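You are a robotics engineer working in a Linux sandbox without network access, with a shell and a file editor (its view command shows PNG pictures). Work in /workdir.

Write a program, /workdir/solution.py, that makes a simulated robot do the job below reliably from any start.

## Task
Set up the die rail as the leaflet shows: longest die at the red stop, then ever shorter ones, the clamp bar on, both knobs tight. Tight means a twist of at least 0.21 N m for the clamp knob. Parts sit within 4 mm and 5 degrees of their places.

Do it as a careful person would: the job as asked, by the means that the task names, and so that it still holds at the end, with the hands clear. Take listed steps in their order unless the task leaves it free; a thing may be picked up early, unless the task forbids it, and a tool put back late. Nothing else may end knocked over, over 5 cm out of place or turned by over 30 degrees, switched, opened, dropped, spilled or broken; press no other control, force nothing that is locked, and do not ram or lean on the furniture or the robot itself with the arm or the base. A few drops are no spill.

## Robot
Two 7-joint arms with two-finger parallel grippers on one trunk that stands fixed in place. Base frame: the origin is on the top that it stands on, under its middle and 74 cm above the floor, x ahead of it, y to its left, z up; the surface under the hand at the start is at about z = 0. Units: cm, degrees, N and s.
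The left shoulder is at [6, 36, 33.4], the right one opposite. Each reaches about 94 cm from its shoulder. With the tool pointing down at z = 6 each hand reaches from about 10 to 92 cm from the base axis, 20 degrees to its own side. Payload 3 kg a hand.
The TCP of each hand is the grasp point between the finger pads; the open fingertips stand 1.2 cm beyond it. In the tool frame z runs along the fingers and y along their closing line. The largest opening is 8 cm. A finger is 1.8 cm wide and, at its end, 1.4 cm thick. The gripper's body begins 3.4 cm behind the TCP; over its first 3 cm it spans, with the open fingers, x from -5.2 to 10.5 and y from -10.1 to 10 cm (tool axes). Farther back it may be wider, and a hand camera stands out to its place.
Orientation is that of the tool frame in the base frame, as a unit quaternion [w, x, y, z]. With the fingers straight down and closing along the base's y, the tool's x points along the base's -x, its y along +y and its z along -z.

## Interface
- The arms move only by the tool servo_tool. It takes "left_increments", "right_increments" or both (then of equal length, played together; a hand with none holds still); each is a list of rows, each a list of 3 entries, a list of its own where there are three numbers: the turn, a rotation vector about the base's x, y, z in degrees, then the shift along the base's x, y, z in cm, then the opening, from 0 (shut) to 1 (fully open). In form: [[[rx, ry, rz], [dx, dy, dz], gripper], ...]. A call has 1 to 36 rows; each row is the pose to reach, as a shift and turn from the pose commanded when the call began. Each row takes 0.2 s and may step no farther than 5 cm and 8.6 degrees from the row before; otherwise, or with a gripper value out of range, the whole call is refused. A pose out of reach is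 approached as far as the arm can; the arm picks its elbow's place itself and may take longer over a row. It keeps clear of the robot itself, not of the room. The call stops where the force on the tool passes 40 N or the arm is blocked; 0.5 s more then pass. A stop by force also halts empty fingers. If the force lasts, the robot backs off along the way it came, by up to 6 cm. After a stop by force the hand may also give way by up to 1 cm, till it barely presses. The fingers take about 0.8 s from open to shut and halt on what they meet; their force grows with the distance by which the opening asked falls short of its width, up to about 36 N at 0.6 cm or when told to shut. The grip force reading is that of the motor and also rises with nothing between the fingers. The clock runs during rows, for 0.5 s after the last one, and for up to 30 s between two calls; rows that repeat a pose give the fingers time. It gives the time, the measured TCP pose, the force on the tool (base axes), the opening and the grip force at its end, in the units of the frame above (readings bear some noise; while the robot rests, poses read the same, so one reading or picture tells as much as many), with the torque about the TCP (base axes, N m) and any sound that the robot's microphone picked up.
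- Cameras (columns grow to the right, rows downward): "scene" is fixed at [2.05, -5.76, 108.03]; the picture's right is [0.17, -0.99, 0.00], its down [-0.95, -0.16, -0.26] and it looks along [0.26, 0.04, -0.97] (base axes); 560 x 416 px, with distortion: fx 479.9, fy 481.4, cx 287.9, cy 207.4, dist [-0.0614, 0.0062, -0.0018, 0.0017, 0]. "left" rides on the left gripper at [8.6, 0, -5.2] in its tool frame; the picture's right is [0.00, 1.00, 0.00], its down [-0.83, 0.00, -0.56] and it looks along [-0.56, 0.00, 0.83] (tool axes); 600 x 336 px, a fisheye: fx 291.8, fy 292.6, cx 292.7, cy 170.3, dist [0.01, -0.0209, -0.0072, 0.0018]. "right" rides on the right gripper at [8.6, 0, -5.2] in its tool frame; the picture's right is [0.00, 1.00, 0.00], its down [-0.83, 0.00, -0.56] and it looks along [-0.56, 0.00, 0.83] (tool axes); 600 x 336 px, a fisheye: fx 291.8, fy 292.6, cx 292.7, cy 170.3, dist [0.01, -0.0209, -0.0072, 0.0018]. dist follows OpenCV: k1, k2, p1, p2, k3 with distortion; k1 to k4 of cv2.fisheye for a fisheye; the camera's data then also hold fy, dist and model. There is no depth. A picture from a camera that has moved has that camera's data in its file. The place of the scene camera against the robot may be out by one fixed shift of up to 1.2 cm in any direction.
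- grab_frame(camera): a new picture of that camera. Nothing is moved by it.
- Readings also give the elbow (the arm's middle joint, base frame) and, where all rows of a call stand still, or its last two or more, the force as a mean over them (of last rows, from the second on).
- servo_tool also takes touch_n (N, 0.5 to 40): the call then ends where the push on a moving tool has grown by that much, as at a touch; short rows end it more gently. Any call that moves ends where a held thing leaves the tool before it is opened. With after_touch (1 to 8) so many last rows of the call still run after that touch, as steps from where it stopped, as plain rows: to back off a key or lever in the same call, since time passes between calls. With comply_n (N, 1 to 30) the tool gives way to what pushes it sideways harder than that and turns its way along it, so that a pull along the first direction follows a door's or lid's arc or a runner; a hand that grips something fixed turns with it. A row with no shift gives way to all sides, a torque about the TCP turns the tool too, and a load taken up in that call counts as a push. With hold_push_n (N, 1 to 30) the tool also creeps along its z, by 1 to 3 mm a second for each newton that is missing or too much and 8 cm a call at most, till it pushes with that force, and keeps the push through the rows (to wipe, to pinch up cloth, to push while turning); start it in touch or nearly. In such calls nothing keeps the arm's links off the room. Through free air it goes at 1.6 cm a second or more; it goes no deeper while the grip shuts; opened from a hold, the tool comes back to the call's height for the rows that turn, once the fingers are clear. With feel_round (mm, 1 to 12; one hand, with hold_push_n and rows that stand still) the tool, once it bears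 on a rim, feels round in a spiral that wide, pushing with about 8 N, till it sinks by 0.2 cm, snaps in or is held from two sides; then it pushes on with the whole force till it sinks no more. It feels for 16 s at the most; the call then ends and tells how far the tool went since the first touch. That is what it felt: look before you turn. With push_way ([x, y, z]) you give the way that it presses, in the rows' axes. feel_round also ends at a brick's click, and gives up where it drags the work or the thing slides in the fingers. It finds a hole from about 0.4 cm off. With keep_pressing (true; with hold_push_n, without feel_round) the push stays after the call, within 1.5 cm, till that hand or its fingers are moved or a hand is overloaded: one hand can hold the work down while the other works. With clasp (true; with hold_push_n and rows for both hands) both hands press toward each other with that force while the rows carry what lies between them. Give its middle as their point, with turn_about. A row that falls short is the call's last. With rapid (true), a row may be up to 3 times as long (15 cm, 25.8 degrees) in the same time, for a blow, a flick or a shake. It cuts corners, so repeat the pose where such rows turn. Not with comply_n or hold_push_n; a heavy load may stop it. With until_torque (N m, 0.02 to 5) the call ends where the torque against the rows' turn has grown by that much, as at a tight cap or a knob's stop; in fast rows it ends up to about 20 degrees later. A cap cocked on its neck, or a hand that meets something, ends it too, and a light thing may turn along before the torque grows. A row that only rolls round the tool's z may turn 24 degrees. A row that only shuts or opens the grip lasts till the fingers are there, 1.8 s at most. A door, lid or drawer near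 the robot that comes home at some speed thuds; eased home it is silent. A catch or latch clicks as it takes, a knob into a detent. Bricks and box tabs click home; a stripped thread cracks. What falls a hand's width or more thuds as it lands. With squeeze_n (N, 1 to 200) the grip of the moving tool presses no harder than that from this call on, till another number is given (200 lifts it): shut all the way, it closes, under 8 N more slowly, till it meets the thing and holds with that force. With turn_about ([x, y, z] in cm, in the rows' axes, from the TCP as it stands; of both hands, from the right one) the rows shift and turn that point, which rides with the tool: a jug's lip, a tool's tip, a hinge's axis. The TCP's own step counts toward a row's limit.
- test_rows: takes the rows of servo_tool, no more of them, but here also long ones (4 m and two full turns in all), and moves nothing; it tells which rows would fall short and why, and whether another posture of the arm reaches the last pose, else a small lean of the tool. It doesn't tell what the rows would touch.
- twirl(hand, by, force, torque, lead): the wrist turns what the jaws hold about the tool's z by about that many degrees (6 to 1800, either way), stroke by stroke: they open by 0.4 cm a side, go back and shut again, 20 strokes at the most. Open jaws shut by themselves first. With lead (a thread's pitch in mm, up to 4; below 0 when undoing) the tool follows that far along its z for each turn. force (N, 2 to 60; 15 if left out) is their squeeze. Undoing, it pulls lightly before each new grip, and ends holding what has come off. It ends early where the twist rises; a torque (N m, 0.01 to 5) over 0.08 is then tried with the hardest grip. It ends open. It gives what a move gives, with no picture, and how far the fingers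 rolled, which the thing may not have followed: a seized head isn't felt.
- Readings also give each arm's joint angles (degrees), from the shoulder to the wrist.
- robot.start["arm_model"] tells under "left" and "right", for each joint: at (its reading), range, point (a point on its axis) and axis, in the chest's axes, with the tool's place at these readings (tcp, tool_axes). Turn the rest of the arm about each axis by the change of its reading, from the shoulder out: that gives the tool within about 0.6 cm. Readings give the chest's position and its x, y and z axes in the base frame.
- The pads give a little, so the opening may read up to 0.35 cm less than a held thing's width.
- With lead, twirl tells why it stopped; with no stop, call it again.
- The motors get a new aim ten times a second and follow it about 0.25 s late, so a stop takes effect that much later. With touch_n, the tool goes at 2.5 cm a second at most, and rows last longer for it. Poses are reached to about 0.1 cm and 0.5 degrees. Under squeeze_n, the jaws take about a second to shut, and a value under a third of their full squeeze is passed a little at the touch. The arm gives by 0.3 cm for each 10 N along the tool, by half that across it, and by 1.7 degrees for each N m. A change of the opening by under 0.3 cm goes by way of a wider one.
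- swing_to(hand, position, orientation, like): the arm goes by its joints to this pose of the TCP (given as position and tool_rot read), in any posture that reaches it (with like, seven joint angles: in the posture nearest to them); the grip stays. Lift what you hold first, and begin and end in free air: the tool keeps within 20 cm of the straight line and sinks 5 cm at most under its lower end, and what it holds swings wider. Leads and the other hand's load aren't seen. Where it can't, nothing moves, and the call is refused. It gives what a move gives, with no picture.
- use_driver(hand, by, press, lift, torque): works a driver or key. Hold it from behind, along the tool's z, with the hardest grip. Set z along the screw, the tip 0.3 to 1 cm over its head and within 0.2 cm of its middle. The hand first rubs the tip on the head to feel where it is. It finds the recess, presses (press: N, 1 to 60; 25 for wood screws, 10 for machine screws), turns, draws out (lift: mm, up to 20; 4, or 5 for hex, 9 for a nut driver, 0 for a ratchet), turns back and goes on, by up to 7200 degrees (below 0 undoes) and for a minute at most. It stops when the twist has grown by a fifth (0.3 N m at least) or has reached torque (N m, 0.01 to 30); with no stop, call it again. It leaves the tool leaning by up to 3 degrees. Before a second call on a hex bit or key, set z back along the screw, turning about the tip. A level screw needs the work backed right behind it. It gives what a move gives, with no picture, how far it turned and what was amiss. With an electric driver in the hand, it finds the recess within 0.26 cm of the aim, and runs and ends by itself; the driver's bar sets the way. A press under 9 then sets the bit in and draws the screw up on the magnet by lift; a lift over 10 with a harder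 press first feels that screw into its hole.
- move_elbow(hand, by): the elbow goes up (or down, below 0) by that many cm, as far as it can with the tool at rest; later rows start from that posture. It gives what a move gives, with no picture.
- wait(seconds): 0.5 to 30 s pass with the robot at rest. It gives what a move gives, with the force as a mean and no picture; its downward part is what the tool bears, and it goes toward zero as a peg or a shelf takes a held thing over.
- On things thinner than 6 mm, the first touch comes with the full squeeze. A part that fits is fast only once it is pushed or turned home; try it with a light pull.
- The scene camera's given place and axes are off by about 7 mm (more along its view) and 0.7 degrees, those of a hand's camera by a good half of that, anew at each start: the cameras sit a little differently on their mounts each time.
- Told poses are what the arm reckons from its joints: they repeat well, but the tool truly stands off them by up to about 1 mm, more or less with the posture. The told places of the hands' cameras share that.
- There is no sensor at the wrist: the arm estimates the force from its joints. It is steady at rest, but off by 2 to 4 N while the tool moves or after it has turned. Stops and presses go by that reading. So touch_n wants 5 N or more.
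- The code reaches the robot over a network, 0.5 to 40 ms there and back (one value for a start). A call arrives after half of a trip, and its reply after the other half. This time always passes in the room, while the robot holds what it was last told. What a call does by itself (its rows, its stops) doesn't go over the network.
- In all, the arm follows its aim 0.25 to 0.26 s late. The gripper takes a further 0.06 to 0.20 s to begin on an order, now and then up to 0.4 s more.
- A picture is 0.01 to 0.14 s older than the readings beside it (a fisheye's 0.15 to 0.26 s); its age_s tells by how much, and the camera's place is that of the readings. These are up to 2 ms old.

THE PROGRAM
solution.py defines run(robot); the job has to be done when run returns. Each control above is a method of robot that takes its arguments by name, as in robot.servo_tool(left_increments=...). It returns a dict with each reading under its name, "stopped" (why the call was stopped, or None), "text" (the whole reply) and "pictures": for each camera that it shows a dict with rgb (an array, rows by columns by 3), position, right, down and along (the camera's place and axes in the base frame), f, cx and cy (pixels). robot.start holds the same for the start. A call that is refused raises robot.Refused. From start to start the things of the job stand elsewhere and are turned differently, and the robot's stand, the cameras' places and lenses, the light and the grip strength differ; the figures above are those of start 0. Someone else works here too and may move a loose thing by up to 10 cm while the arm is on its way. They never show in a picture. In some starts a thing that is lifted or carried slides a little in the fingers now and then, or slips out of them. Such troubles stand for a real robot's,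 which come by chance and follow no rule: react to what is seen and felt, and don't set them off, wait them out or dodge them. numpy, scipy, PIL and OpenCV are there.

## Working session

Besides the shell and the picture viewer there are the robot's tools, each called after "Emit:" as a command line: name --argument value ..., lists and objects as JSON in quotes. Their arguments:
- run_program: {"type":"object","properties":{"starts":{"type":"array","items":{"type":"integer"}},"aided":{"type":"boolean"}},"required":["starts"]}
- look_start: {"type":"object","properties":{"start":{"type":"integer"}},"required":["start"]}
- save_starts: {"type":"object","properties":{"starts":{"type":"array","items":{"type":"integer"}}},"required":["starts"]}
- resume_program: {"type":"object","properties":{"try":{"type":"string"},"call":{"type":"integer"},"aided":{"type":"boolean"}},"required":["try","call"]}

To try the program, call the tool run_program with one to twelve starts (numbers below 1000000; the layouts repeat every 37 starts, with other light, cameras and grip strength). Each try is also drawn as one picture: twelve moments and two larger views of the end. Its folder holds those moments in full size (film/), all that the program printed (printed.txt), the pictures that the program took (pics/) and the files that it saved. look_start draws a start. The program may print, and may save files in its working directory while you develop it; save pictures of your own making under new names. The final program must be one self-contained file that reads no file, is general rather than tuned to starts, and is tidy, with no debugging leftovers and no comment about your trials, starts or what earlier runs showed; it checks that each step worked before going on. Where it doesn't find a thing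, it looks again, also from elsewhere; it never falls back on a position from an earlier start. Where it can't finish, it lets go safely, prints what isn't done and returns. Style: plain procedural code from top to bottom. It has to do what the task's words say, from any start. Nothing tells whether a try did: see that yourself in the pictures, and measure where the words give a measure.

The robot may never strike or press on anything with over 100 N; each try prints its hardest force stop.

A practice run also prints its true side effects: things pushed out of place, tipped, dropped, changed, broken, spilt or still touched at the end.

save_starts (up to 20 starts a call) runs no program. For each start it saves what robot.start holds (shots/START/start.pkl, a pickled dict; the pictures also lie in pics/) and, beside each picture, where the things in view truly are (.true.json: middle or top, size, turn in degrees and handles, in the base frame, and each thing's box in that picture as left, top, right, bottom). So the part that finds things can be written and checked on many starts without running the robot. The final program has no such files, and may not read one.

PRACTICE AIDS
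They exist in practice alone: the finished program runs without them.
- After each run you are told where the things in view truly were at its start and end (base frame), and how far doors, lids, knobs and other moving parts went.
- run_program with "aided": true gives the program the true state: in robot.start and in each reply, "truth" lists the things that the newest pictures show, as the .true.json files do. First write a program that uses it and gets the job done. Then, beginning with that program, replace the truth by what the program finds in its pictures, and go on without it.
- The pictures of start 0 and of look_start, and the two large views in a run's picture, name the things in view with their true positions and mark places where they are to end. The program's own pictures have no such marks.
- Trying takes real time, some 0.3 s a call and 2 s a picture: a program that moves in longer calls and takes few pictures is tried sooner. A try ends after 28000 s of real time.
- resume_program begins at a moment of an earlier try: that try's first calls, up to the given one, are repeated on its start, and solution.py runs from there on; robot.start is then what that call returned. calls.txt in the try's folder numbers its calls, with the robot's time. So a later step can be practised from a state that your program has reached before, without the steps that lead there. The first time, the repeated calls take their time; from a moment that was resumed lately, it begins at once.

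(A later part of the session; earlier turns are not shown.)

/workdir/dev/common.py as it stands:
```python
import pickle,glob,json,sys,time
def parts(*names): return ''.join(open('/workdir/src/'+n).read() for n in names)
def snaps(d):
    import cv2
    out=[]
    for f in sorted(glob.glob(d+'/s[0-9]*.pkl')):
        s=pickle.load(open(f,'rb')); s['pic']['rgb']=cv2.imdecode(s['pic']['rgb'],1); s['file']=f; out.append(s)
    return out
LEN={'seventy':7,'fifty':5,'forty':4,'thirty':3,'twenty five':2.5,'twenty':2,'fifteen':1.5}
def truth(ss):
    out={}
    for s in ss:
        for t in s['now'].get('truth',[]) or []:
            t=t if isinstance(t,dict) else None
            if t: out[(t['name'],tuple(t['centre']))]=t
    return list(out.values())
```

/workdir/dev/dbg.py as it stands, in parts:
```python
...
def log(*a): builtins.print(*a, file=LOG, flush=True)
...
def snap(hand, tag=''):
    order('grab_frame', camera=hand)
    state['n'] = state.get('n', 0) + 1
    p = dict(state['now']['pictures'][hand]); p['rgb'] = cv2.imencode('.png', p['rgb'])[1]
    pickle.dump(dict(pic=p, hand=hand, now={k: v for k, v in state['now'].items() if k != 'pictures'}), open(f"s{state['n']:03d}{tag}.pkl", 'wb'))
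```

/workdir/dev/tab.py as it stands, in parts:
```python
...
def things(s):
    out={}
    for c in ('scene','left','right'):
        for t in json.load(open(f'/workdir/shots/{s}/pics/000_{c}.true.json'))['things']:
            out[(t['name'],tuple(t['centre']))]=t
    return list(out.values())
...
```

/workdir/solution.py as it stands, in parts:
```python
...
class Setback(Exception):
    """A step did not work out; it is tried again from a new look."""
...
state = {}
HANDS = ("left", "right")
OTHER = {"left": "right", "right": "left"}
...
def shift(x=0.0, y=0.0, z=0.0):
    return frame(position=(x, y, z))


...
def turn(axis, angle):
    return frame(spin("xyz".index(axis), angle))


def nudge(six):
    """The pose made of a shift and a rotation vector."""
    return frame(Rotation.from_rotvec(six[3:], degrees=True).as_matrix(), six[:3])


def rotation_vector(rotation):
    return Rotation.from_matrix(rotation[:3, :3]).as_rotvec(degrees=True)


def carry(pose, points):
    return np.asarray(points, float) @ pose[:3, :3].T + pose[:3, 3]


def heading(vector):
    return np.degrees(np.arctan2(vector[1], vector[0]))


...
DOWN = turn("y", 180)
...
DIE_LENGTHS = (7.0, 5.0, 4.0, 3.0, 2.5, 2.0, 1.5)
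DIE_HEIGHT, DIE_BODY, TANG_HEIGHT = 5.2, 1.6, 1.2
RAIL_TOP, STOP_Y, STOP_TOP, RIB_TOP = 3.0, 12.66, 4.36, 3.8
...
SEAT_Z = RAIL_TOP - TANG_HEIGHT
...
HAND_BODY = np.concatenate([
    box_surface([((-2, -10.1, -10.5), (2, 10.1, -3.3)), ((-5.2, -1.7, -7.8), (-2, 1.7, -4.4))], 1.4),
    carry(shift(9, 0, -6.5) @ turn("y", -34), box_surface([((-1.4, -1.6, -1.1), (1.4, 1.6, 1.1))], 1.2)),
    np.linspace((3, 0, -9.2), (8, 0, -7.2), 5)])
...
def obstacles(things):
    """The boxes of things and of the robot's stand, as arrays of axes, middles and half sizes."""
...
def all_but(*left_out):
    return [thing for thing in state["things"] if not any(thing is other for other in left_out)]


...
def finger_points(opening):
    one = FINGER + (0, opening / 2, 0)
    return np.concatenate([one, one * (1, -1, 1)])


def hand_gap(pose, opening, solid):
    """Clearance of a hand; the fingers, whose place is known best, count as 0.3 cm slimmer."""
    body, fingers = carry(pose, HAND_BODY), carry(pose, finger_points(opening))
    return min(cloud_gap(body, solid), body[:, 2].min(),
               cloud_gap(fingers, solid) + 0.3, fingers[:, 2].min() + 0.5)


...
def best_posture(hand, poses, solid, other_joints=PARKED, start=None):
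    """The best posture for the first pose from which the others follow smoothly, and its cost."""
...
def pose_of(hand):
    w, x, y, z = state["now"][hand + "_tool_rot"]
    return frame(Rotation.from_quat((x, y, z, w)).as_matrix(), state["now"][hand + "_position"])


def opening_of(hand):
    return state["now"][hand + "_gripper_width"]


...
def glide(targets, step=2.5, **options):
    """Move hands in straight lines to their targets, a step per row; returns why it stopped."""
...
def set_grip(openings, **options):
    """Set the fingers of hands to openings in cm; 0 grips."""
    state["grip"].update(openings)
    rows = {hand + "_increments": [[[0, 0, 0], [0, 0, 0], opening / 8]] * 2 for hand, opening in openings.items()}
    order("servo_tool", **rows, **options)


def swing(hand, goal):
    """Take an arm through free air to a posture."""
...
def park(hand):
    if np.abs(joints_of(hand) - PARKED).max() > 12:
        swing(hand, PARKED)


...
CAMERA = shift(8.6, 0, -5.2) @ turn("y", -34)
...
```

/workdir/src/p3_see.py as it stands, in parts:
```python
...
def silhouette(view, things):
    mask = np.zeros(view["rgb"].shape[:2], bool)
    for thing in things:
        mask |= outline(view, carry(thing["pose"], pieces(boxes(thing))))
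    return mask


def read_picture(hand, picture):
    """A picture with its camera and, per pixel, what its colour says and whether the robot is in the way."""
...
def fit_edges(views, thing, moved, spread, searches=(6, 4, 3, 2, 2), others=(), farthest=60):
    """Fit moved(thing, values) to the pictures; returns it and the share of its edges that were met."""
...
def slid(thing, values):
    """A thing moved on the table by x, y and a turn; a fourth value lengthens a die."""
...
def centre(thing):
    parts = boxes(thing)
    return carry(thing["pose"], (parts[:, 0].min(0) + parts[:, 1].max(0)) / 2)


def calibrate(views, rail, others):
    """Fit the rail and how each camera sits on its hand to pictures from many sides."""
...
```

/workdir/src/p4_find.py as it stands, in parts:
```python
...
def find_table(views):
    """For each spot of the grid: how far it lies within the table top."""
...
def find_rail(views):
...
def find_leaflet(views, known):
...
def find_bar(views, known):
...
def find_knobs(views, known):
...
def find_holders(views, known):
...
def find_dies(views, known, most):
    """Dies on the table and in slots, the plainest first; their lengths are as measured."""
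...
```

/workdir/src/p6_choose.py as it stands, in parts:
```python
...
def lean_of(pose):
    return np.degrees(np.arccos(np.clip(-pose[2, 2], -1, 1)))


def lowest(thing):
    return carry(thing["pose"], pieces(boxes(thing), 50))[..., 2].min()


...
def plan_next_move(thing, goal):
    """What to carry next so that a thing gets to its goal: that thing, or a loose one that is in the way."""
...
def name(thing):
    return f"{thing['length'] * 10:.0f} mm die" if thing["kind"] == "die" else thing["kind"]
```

```bash
cd /workdir/src; cat > p5_look.py <<'E'


# ---------------------------------------------------------------- looking

SURVEY = ((20, 0, 12), (42, 17, -10), (22, 34, 10), (42, 51, -10), (22, 64, 10))


def viewpoint(point, distance, yaw, lean):
    """The tool's pose when its camera looks at a point; at a lean of -34 the fingers point straight down."""
    return shift(*point) @ turn("z", yaw) @ turn("y", lean) @ shift(z=distance) @ DOWN @ inv(CAMERA)


def views_from(hands, poses):
    """A picture from the handiest of some poses, in a list that is empty if none can be reached."""
    solid = obstacles(state["things"])
    options = [(*best_posture(hand, [pose], solid), hand) for pose in poses for hand in hands
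               if hand_gap(pose, state["grip"][hand], solid) > 3.5]
    for posture, cost, hand in sorted(options, key=lambda option: option[1])[:3]:
        if posture is not None:
            try:
                park(OTHER[hand])
                swing(hand, posture)
            except Setback:
                continue
            return [take_view(hand)]
    return []


def survey():
    """Pictures of the whole table; after a setback they are taken from other places."""
    views = []
    for hand, side in (("left", 1), ("right", -1)):
        for x, y, lean in SURVEY:
            dx, dy = state["random"].uniform(-5, 5, 2) * min(state["setbacks"], 1)
            views += views_from([hand], [shift(x + dx, y * side + dy, height) @ turn("y", -lean) @ DOWN @ inv(CAMERA)
                                         for height in (42, 46)][:1])
    return views


def close_views(point, yaws, hands=HANDS, distance=24):
    views = []
    for yaw in yaws:
        views += views_from(hands, [viewpoint(point, distance, yaw + off, lean)
                                    for off in (0, -20, 20) for lean in (-34, -17)])
    return views


def measure_rail(views):
    """Find the rail and the leaflet, and calibrate both cameras on the rail; returns the added pictures."""
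    rail = find_rail(views)
    if rail is None:
        raise Setback("the rail is not to be seen")
    rail, _ = calibrate(views, rail, [])
    leaflet = find_leaflet(views, [rail])
    state["things"] = [rail] + ([leaflet] if leaflet else [])
    close = []
    for hand, side in (("right", -1), ("left", 1)):
        point = carry(rail["pose"], (-1, 12 * side, RAIL_TOP))
        for yaw, lean, distance in ((90, -34, 19), (0, 0, 21), (-90, -34, 19)):
            close += views_from([hand], [viewpoint(point, distance + more, yaw, lean) for more in (0, 3)][:1])
    rail, error = calibrate(views + close, rail, [])
    if error > 0.6 or len(close) < 4:
        raise Setback("the pictures of the rail do not agree")
    state["things"][0] = state["rail"] = rail
    state["calibrated"] = True
    return close


def take_stock():
    """Look over the table and find everything that is not yet fitted."""
    views = survey()
    state["table"] = find_table(views)
    if not state["calibrated"]:
        views += measure_rail(views)
    known = [thing for thing in state["things"] if thing["kind"] in ("rail", "leaflet") or thing.get("fitted")]
    fitted = [thing["kind"] for thing in known]
    if "bar" not in fitted:
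        known += [bar] if (bar := find_bar(views, known)) else []
    known += find_knobs(views, known)[:2 - fitted.count("knob")]
    known += find_holders(views, known)
    lengths = DIE_LENGTHS[fitted.count("die"):]
    dies = sorted(find_dies(views, known, len(lengths)), key=lambda die: -die["length"])
    state["things"] = known + dies
    if len(dies) < len(lengths) or any(abs(die["length"] - length) > 0.45 for die, length in zip(dies, lengths)):
        raise Setback("not all dies are to be seen")
    for die, length in zip(dies, lengths):
        die.update(slid(die, (0, 0, 0, length - die["length"])), length=length)


def locate(thing, views):
    """Correct the place of a thing that rests from close pictures."""
    found, share = fit_edges(views, thing, slid, (1, 1, 10), (9, 6, 4, 3, 2, 2), all_but(thing))
    note("locate", thing, found, share, views)
    if share < 0.35:
        raise Setback(f"the {name(thing)} is not where it was")
    thing["pose"] = found["pose"]


def check_hold(hand, view):
    """Correct how the held thing sits in the fingers."""
    def moved(thing, values):
        return {**thing, "pose": view["tool"] @ nudge(values) @ thing["in_hand"]}

    thing = state["held"][hand]
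    found, share = fit_edges([view], thing, moved, (0.05, 0.02, 0.05, 0.05, 1, 0.05), (12, 8, 5, 3, 2, 2))
    note("hold", moved(thing, np.zeros(6)), found, share, [view])
    if share < 0.3:
        raise Setback(f"the {name(thing)} has turned in the fingers")
    thing["in_hand"] = inv(view["tool"]) @ found["pose"]


def rail_seen(view):
    """The pose of the rail as this picture shows it, which includes the arm's own error here."""
    rail = state["rail"]
    others = [{**thing, "pose": pose_of(hand) @ thing["in_hand"]} for hand, thing in state["held"].items() if thing]
    others += all_but(rail, *state["held"].values())
    found, share = fit_edges([view], rail, slid, (0.1, 0.02, 0.02), (4, 3, 2, 2), others, 26)
    note("rail", rail, found, share, [view])
    return found["pose"] if share > 0.3 else rail["pose"]
E
cat > p7_carry.py <<'E'


# ---------------------------------------------------------------- picking up and putting down

def rise(hands, height):
    glide({hand: shift(z=height) @ pose_of(hand) for hand in hands})


def rise_clear(hands):
    """Lift hands straight up until they, and what they hold, may swing freely."""
    targets = {}
    for hand in hands:
        pose, held = pose_of(hand), state["held"][hand]
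        low = carry(pose, np.concatenate([HAND_BODY, finger_points(opening_of(hand))]))[:, 2].min()
        if held:
            low = min(low, lowest({**held, "pose": pose @ held["in_hand"]}))
        if low < FREE_HEIGHT - 0.5:
            targets[hand] = shift(z=FREE_HEIGHT - low) @ pose
    if targets:
        glide(targets)


def still_held(hand):
    thing = state["held"][hand]
    if abs(opening_of(hand) + 0.15 - thing["width"]) > 0.45:
        state["held"][hand] = None
        raise Setback(f"the {name(thing)} is no longer in the fingers")


def close_on(thing, hands, width):
    set_grip({hand: 0 for hand in hands})
    if any(abs(opening_of(hand) + 0.15 - width) > 0.35 for hand in hands):
        raise Setback(f"the fingers missed the {name(thing)}")
    for hand in hands:
        state["held"][hand] = thing
    thing["width"] = width


def let_go(hands, opening):
    set_grip({hand: opening for hand in hands})
    for hand in hands:
        state["held"][hand] = None


def pick_up(thing, pick):
    hand, grip = pick["hand"], pick["grip"]
    park(OTHER[hand])
    set_grip({hand: pick["opening"]})
    swing(hand, pick["posture"])
    locate(thing, [take_view(hand)])
    target = thing["pose"] @ grip["pose"]
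    if hand_gap(target, pick["opening"], obstacles(all_but(thing))) < LEAST_GAP - 0.25:
        raise Setback(f"there is no room round the {name(thing)}")
    glide({hand: shift(z=6.5) @ target})
    glide({hand: target}, 0.5, touch_n=9)
    if pose_of(hand)[2, 3] > target[2, 3] + 0.3:
        raise Setback(f"the hand met something above the {name(thing)}")
    close_on(thing, [hand], grip["width"])
    thing["in_hand"] = inv(pose_of(hand)) @ target @ inv(grip["pose"])
    thing["pick"] = pick
    glide({hand: shift(z=1.5) @ pose_of(hand)}, 0.5)
    rise_clear([hand])
    still_held(hand)


def bring(thing, put):
    """Take the held thing over its place and see how it sits in the fingers; returns that picture."""
    hand = put["hand"]
    swing(hand, put["posture"])
    still_held(hand)
    view = take_view(hand)
    check_hold(hand, view)
    return view


def lower(hand, place, step=0.3, beyond=0.25, force=7):
    """Lower the held thing to a place until it touches; returns how far above that place it is then."""
    held = state["held"][hand]
    glide({hand: shift(z=-beyond) @ place @ inv(held["in_hand"])}, step, touch_n=force)
    still_held(hand)
    return (pose_of(hand) @ held["in_hand"])[2, 3] - place[2, 3]


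def put_down(thing, put):
    hand, place = put["hand"], put["place"]
    bring(thing, put)
    if glide({hand: shift(z=1) @ place @ inv(thing["in_hand"])}, 0.5, touch_n=10) or lower(hand, place, 0.15) > 0.4:
        raise Setback(f"the {name(thing)} met something on its way down")
    thing["pose"] = place
    thing.pop("slot", None)
    let_go([hand], put["opening"])
    glide({hand: shift(z=2) @ pose_of(hand)}, 0.7)
    rise_clear([hand])


def fetch(thing, goal):
    """Pick a thing up so that it can go to its goal, moving it or others first if need be; returns the put."""
    for _ in range(6):
        moved, pick, put, last = plan_next_move(thing, goal)
        note("plan", moved, pick, put, last)
        pick_up(moved, pick)
        if last:
            return put
        put_down(moved, put)
    raise Setback(f"the {name(thing)} can't be brought to the rail")
E
cat > p8_job.py <<'E'


# ---------------------------------------------------------------- the job

def things_of(kind, fitted):
    return [thing for thing in state["things"] if thing["kind"] == kind and thing.get("fitted", False) == fitted]


def die_goal(die):
    """The die's place in the slot, behind all longer ones."""
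    along = STOP_Y - sum(length for length in DIE_LENGTHS if length > die["length"]) - die["length"] / 2
    return {"width": DIE_BODY, "lean": 31,
            "places": [state["rail"]["pose"] @ shift(0, along, SEAT_Z) @ turn("z", yaw) for yaw in (90, -90)]}


def fit_die(die):
    put = fetch(die, die_goal(die))
    hand, seat = put["hand"], inv(state["rail"]["pose"]) @ put["place"]
    rail = rail_seen(bring(die, put))
    last = die["length"] == DIE_LENGTHS[-1]

    def tool(back, up):
        return rail @ shift(0, -back, up) @ seat @ inv(die["in_hand"])

    glide({hand: tool(0.6, 5.8)})
    if glide({hand: tool(0.6, 3.0)}, 0.5, touch_n=9):
        raise Setback(f"the {name(die)} met something over the rail")
    view = take_view(hand)
    check_hold(hand, view)
    rail = rail_seen(view)
    back = 0.4
    if last:
        glide({hand: tool(-0.2, 3.0)}, 0.06, touch_n=6)
        back = (inv(rail) @ tool(0, 3.0) - inv(rail) @ pose_of(hand))[1, 3] + 0.15
    glide({hand: tool(back, 3.0 if last else 1.7)}, 0.5)
    if lower(hand, rail @ shift(0, -back) @ seat, 0.2) > 0.35:
        raise Setback(f"the {name(die)} does not go into the slot")
    up = (pose_of(hand) @ die["in_hand"])[2, 3] - SEAT_Z + 0.08
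    glide({hand: tool(back, up)})
    glide({hand: tool(-0.2, up)}, 0.08, touch_n=6)
    die["pose"] = put["place"]
    let_go([hand], put["opening"])
    glide({hand: shift(z=4) @ pose_of(hand)}, 1)
    rise_clear([hand])
    view = take_view(hand)
    found, share = fit_edges([view], die, lambda t, v: {**t, "pose": shift(*v) @ t["pose"]}, (0.1, 0.3, 0.3), (8, 5, 3, 2, 2), all_but(die))
    note("seated", die, found, share, [view])
    die["fitted"] = True


def run(robot):
    state.update(robot=robot, now=robot.start, things=[], held=dict.fromkeys(HANDS), grip=dict.fromkeys(HANDS, 8),
                 mount={hand: np.zeros(6) for hand in HANDS}, calibrated=False, setbacks=0,
                 random=np.random.default_rng(0))
    glide({hand: shift(z=max(0, 36 - pose_of(hand)[2, 3])) @ pose_of(hand) for hand in HANDS})
    take_stock()
    note("stock")
    for die in sorted(things_of("die", False), key=lambda die: -die["length"]):
        fit_die(die)
E
cd ../dev; cat >> dbg.py <<'E'
_take_view = take_view
def take_view(hand):
    snap(hand)
    v = read_picture(hand, state['now']['pictures'][hand]); v['n'] = state['n']
    return v
def bare():
    return {k: v for k, v in state.items() if k not in ('robot', 'now')}
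def note(tag, *a):
    if tag in ('locate', 'hold', 'rail', 'seated'):
        thing, found, share, views = a
        d = found['pose'] @ inv(thing['pose']); c = centre(found)
        dc = c - centre(thing); rv = rotation_vector(d)
        if tag == 'hold': dc = dc @ views[0]['tool'][:3, :3]; rv = rv @ views[0]['tool'][:3, :3]
        T = [t for t in state['now'].get('truth') or [] if t['name'].endswith(thing['kind'])]
        tt = min(T, key=lambda t: norm(c - t['centre'])) if T else None
        log(tag, f"s{views[0]['n']}", name(thing), 'moved', dc.round(2), rv.round(1), 'share', round(share, 2), 'at', c.round(2), round(heading(found['pose'][:, 0]), 1),
            *(['| err', (c - tt['centre']).round(2), tt['yaw'], tt['tilt']] if tt else []))
        pickle.dump(dict(tag=tag, thing=thing, found=found, state=bare(), views=[v['n'] for v in views]), open(f"f{views[0]['n']:03d}{tag}.pkl", 'wb'))
    elif tag == 'plan':
        th, pick, put, last = a; g = pick['grip']
        log('PLAN', name(th), pick['hand'], 'w', g['width'], 'open', pick['opening'], 'at', g['pose'][:3, 3].round(1), 'lean', round(lean_of(pick['place'] @ g['pose'])), round(lean_of(put['place'] @ g['pose'])), 'costs', round(pick['cost'], 1), round(put['cost'], 1), 'goal' if last else put['place'][:2, 3].round())
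    elif tag == 'stock':
        log('STOCK', {h: m.round(2).tolist() for h, m in state['mount'].items()})
        for t in state['things']: log('  ', name(t), t.get('rest', ''), t.get('slot', ''), centre(t).round(2), round(heading(t['pose'][:, 0]), 1), t.get('fitted', ''))
    else: log(tag.upper(), *a)
_run = run
def run(robot):
    import traceback
    t = time.time()
    try: _run(robot)
    except Exception: log(traceback.format_exc()); builtins.print(traceback.format_exc()[-600:])
    log('real', round(time.time() - t), 'cpu', round(time.process_time()), 'robot', state['now']['time_s'])
E
cat > ../build.sh <<'E'
#!/bin/bash
cd /workdir; cat src/p[0-9]*.py dev/dbg.py $@ > solution.py; python3 -m py_compile solution.py
E
chmod +x ../build.sh; ../build.sh
```

```text
(no output)
```

Emit:
run_program --starts '[21]' --aided true

```text
start 21: the program ran to its end; ended at 49 s after 36 calls; force stops 0; side effects: none; picture: runs/009_start21/film.png
truly, at the start (base frame, cm): seventy millimetre die middle [26.6, 40.0, 2.6], turned -67.0 degrees; fifty millimetre die middle [34.9, -27.9, 2.6], turned -151.0 degrees; forty millimetre die middle [23.5, 28.5, 2.6], turned 31.0 degrees; thirty millimetre die middle [28.2, -36.4, 2.6], turned 50.0 degrees; twenty five millimetre die middle [27.8, -21.9, 2.6], turned -61.0 degrees; twenty millimetre die middle [27.4, 49.0, 2.6], turned 59.0 degrees; fifteen millimetre die middle [45.0, -39.4, 3.6], turned -90.0 degrees; clamp bar middle [18.6, 2.3, 0.5], turned -88.0 degrees; clamp knob middle [42.4, 13.6, 1.2], turned -60.0 degrees; clamp knob middle [47.8, -3.8, 1.2], turned -131.0 degrees; die leaflet middle [63.9, -2.1, 13.3], turned -94.0 degrees; die holder middle [35.0, 33.5, 1.1],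 turned -90.0 degrees; die holder middle [45.0, -35.6, 1.1], turned -90.0 degrees
truly, at the end (base frame, cm): seventy millimetre die middle [26.6, 40.0, 2.6], turned -67.0 degrees; fifty millimetre die middle [34.9, -27.9, 2.6], turned -151.0 degrees; forty millimetre die middle [23.5, 28.5, 2.6], turned 31.0 degrees; thirty millimetre die middle [28.2, -36.4, 2.6], turned 50.0 degrees; twenty five millimetre die middle [27.8, -21.9, 2.6], turned -61.0 degrees; twenty millimetre die middle [27.4, 49.0, 2.6], turned 59.0 degrees; fifteen millimetre die middle [45.0, -39.4, 3.6], turned -90.0 degrees; clamp bar middle [18.6, 2.3, 0.5], turned -88.0 degrees; clamp knob middle [42.4, 13.6, 1.2], turned -60.0 degrees; clamp knob middle [47.8, -3.8, 1.2], turned -131.0 degrees; die holder middle [35.0, 33.5, 1.1], turned -90.0 degrees; die leaflet middle [63.9, -2.1, 13.3], turned -94.0 degrees
Traceback (most recent call last):
  File "solution.py", line 1484, in run
    try: _run(robot)
         ~~~~^^^^^^^
  File "solution.py", line 1426, in run
    take_stock()
    ~~~~~~~~~~^^
  File "solution.py", line 1074, in take_stock
    raise Setback("not all dies are to be seen")
<run_path>.Setback: not all dies are to be seen
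```

```bash
cd /workdir/dev; wc -l ../src/*; cat > t4.py <<'E'
from common import *
import tab
exec(parts('p0_head.py','p1_arm.py','p2_plan.py','p3_see.py','p4_find.py','p5_look.py','p6_choose.py'))
def note(*a): pass
def views_of(ss):
    V=[]
    for s in ss: state['now']=s['now']; V.append(read_picture(s['hand'],s['pic']))
    return V
def overlay(view,things,sc=1.5):
    im=cv2.resize(np.where(view['open'][...,None],view['rgb'],view['rgb']*.5).astype(np.uint8),None,fx=sc,fy=sc)
    for t in things:
        m=cv2.resize(silhouette(view,[t]).astype(np.uint8),None,fx=sc,fy=sc); cv2.drawContours(im,cv2.findContours(m,cv2.RETR_EXTERNAL,1)[0],-1,(0,255,0),1)
    return im[::-1,::-1,::-1]
def load(d):
    ss=snaps('../runs/'+d); ss=ss[:10] if d<'009' else ss[:16]
    T=truth(ss[:10]) or tab.things(int(d.split('start')[1].split('_')[0])%37)
    state.update(mount={h:np.zeros(6) for h in HANDS},calibrated=False,random=np.random.default_rng(0),setbacks=0)
    V=views_of(ss); state['table']=find_table(V[:10])
    rail=find_rail(V[:10]); rail,err=calibrate(V[:10],rail,[]); rail,err=calibrate(V,rail,[]); state['calibrated']=True
    return V,T,rail,err
if __name__=='__main__':
  for d in sys.argv[1:]:
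    t0=time.time(); V,T,rail,err=load(d); t2=time.time()
    print(d,'rail',rail['pose'][:2,3].round(2),heading(rail['pose'][:,0]).round(2),round(err,2),*[m.round(2) for h,m in state['mount'].items()])
    K=[rail]; K.append(find_leaflet(V[:10],K)); K.append(find_bar(V,K)); K+=find_knobs(V,K); K+=find_holders(V,K); t3=time.time()
    K+=find_dies(V,K,7); print('  times',np.diff([t0,t2,t3,time.time()]).round(1))
    for k in K[2:]:
        c=centre(k); tt=min([t for t in T if t['name'].endswith(k['kind'])],key=lambda t:norm(c-t['centre']))
        print('  ',k['kind'],k.get('rest',''),k.get('slot',''),round(k.get('length',0),2),(c-tt['centre']).round(2),'yaw',heading(k['pose'][:,0]).round(1),'|',tt['name'][:12],tt['yaw'],tt['tilt'])
    cv2.imwrite('v.png',np.vstack([np.hstack([overlay(V[i],K) for i in r]) for r in ((1,2),(6,8))]))
E
python3 t4.py 009_start21
```

```text
  123 ../src/p0_head.py
   92 ../src/p1_arm.py
  220 ../src/p2_plan.py
  292 ../src/p3_see.py
  262 ../src/p4_find.py
  119 ../src/p5_look.py
  157 ../src/p6_choose.py
  105 ../src/p7_carry.py
   59 ../src/p8_job.py
 1429 total
009_start21 rail [ 3.394e+01 -1.000e-02] -0.04 0.29 [-0.06  0.29  0.26 -0.13 -0.15  0.03] [-0.43  0.01 -0.08 -0.61  0.12  0.07]
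  times [2.  3.7 7.5]
   bar   0 [-0.1   0.01  0.  ] yaw 2.2 | clamp bar -88.0 0
   knob   0 [-0.09  0.06  0.  ] yaw 0.9 | clamp knob -60.0 0
   knob   0 [-0.17 -0.09  0.  ] yaw -10.5 | clamp knob -131.0 0
   holder   0 [-0.08 -0.07  0.  ] yaw -0.2 | die holder -90.0 0
   holder   0 [-0.04 -0.    0.  ] yaw 0.1 | die holder -90.0 0
   die foot  5.01 [-0.04 -0.15  0.  ] yaw 29.2 | fifty millim -151.0 0
   die foot  2.55 [ 0.   -0.02  0.  ] yaw 119.6 | twenty five  -61.0 0
   die foot  6.97 [ 0.  -0.1  0. ] yaw 113.7 | seventy mill -67.0 0
   die foot  4.21 [-0.03  0.12  0.  ] yaw 36.0 | forty millim 31.0 0
   die foot  3.16 [-0.01 -0.03  0.  ] yaw 46.9 | thirty milli 50.0 0
   die foot  1.93 [-0.04 -0.05  0.  ] yaw 56.2 | twenty milli 59.0 0
```

View /workdir/dev/v.png

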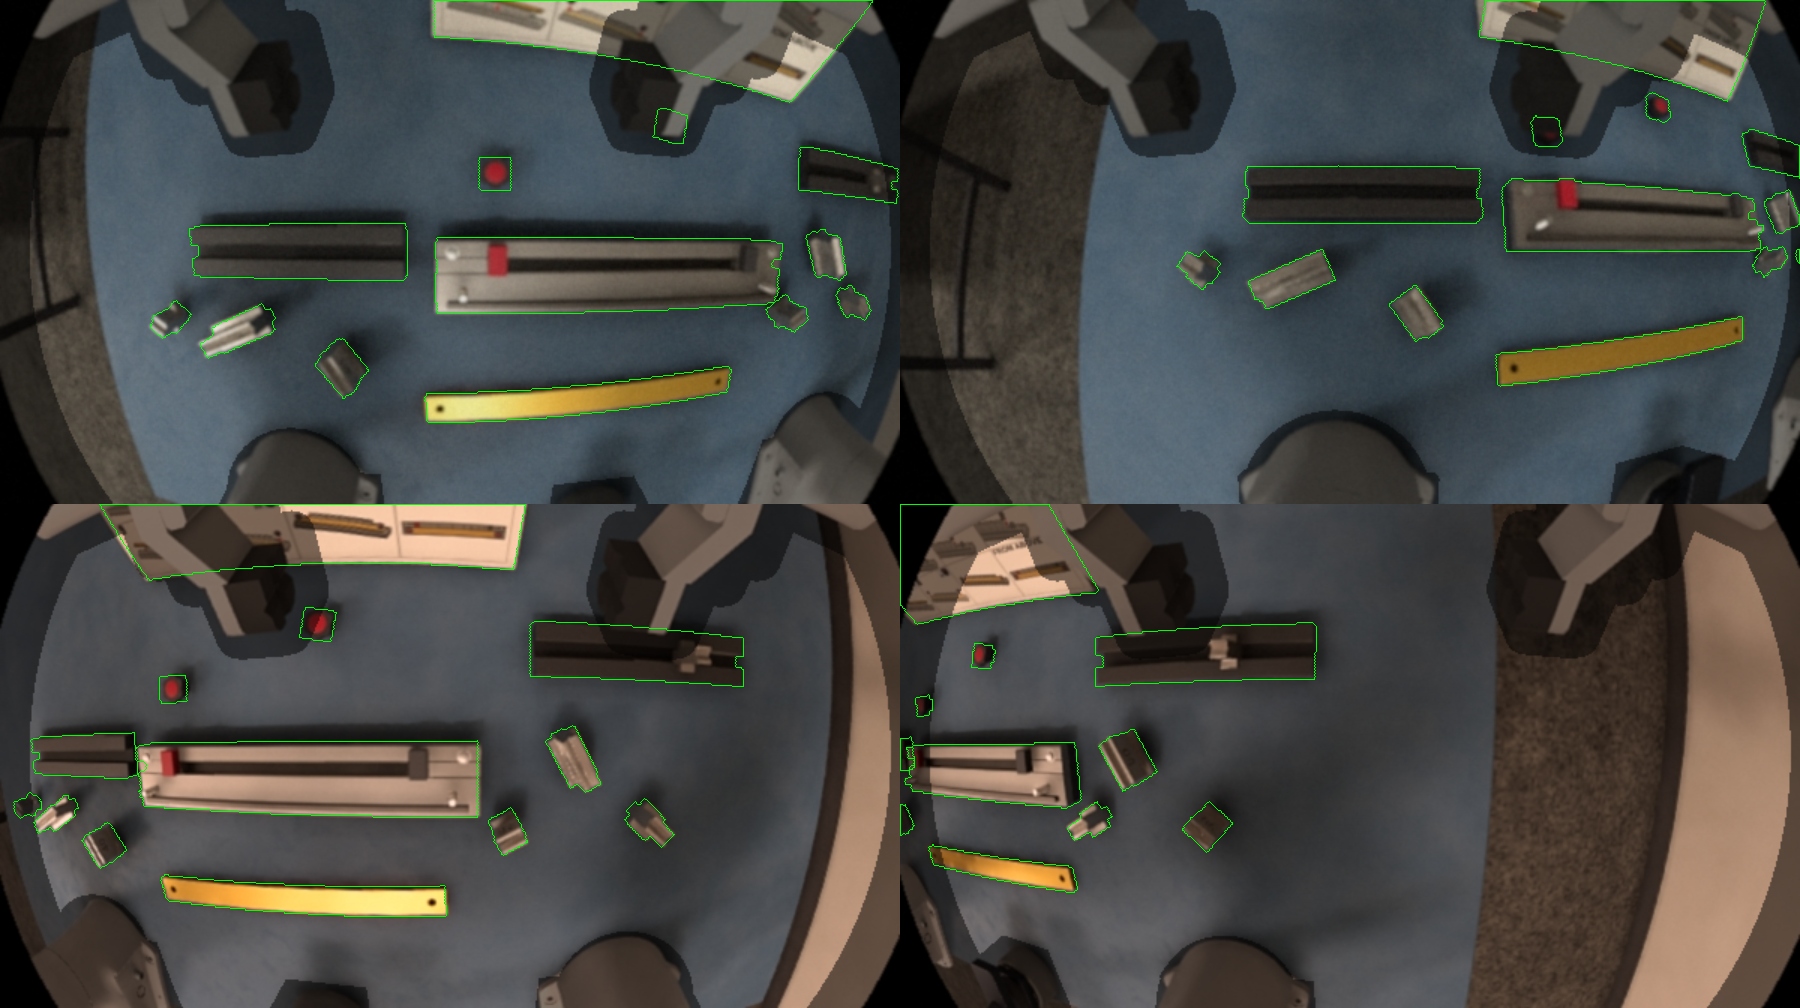

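```bash
cd /workdir/src; python3 - <<'E'
p='p5_look.py'; s=open(p).read()
s=s.replace('''    known += find_holders(views, known)
''','''    state["things"] = known = known + find_holders(views, known)
    for holder in [thing for thing in known if thing["kind"] == "holder"]:
        views += views_from(HANDS, [viewpoint(centre(holder), 33, heading(holder["pose"][:, 0]) + yaw, -50)
                                    for yaw in (0, 20, -20, 180, 160, 200)])
''')
open(p,'w').write(s)
E
cd ..; cat > dev/e4.py <<'E'
def _run(robot):
    state.update(robot=robot, now=robot.start, things=[], held=dict.fromkeys(HANDS), grip=dict.fromkeys(HANDS, 8),
                 mount={hand: np.zeros(6) for hand in HANDS}, calibrated=False, setbacks=0,
                 random=np.random.default_rng(0))
    glide({hand: shift(z=max(0, 36 - pose_of(hand)[2, 3])) @ pose_of(hand) for hand in HANDS})
    try: take_stock()
    except Setback as e: print(e)
    note('stock')
E
./build.sh dev/e4.py
```

```text
(no output)
```

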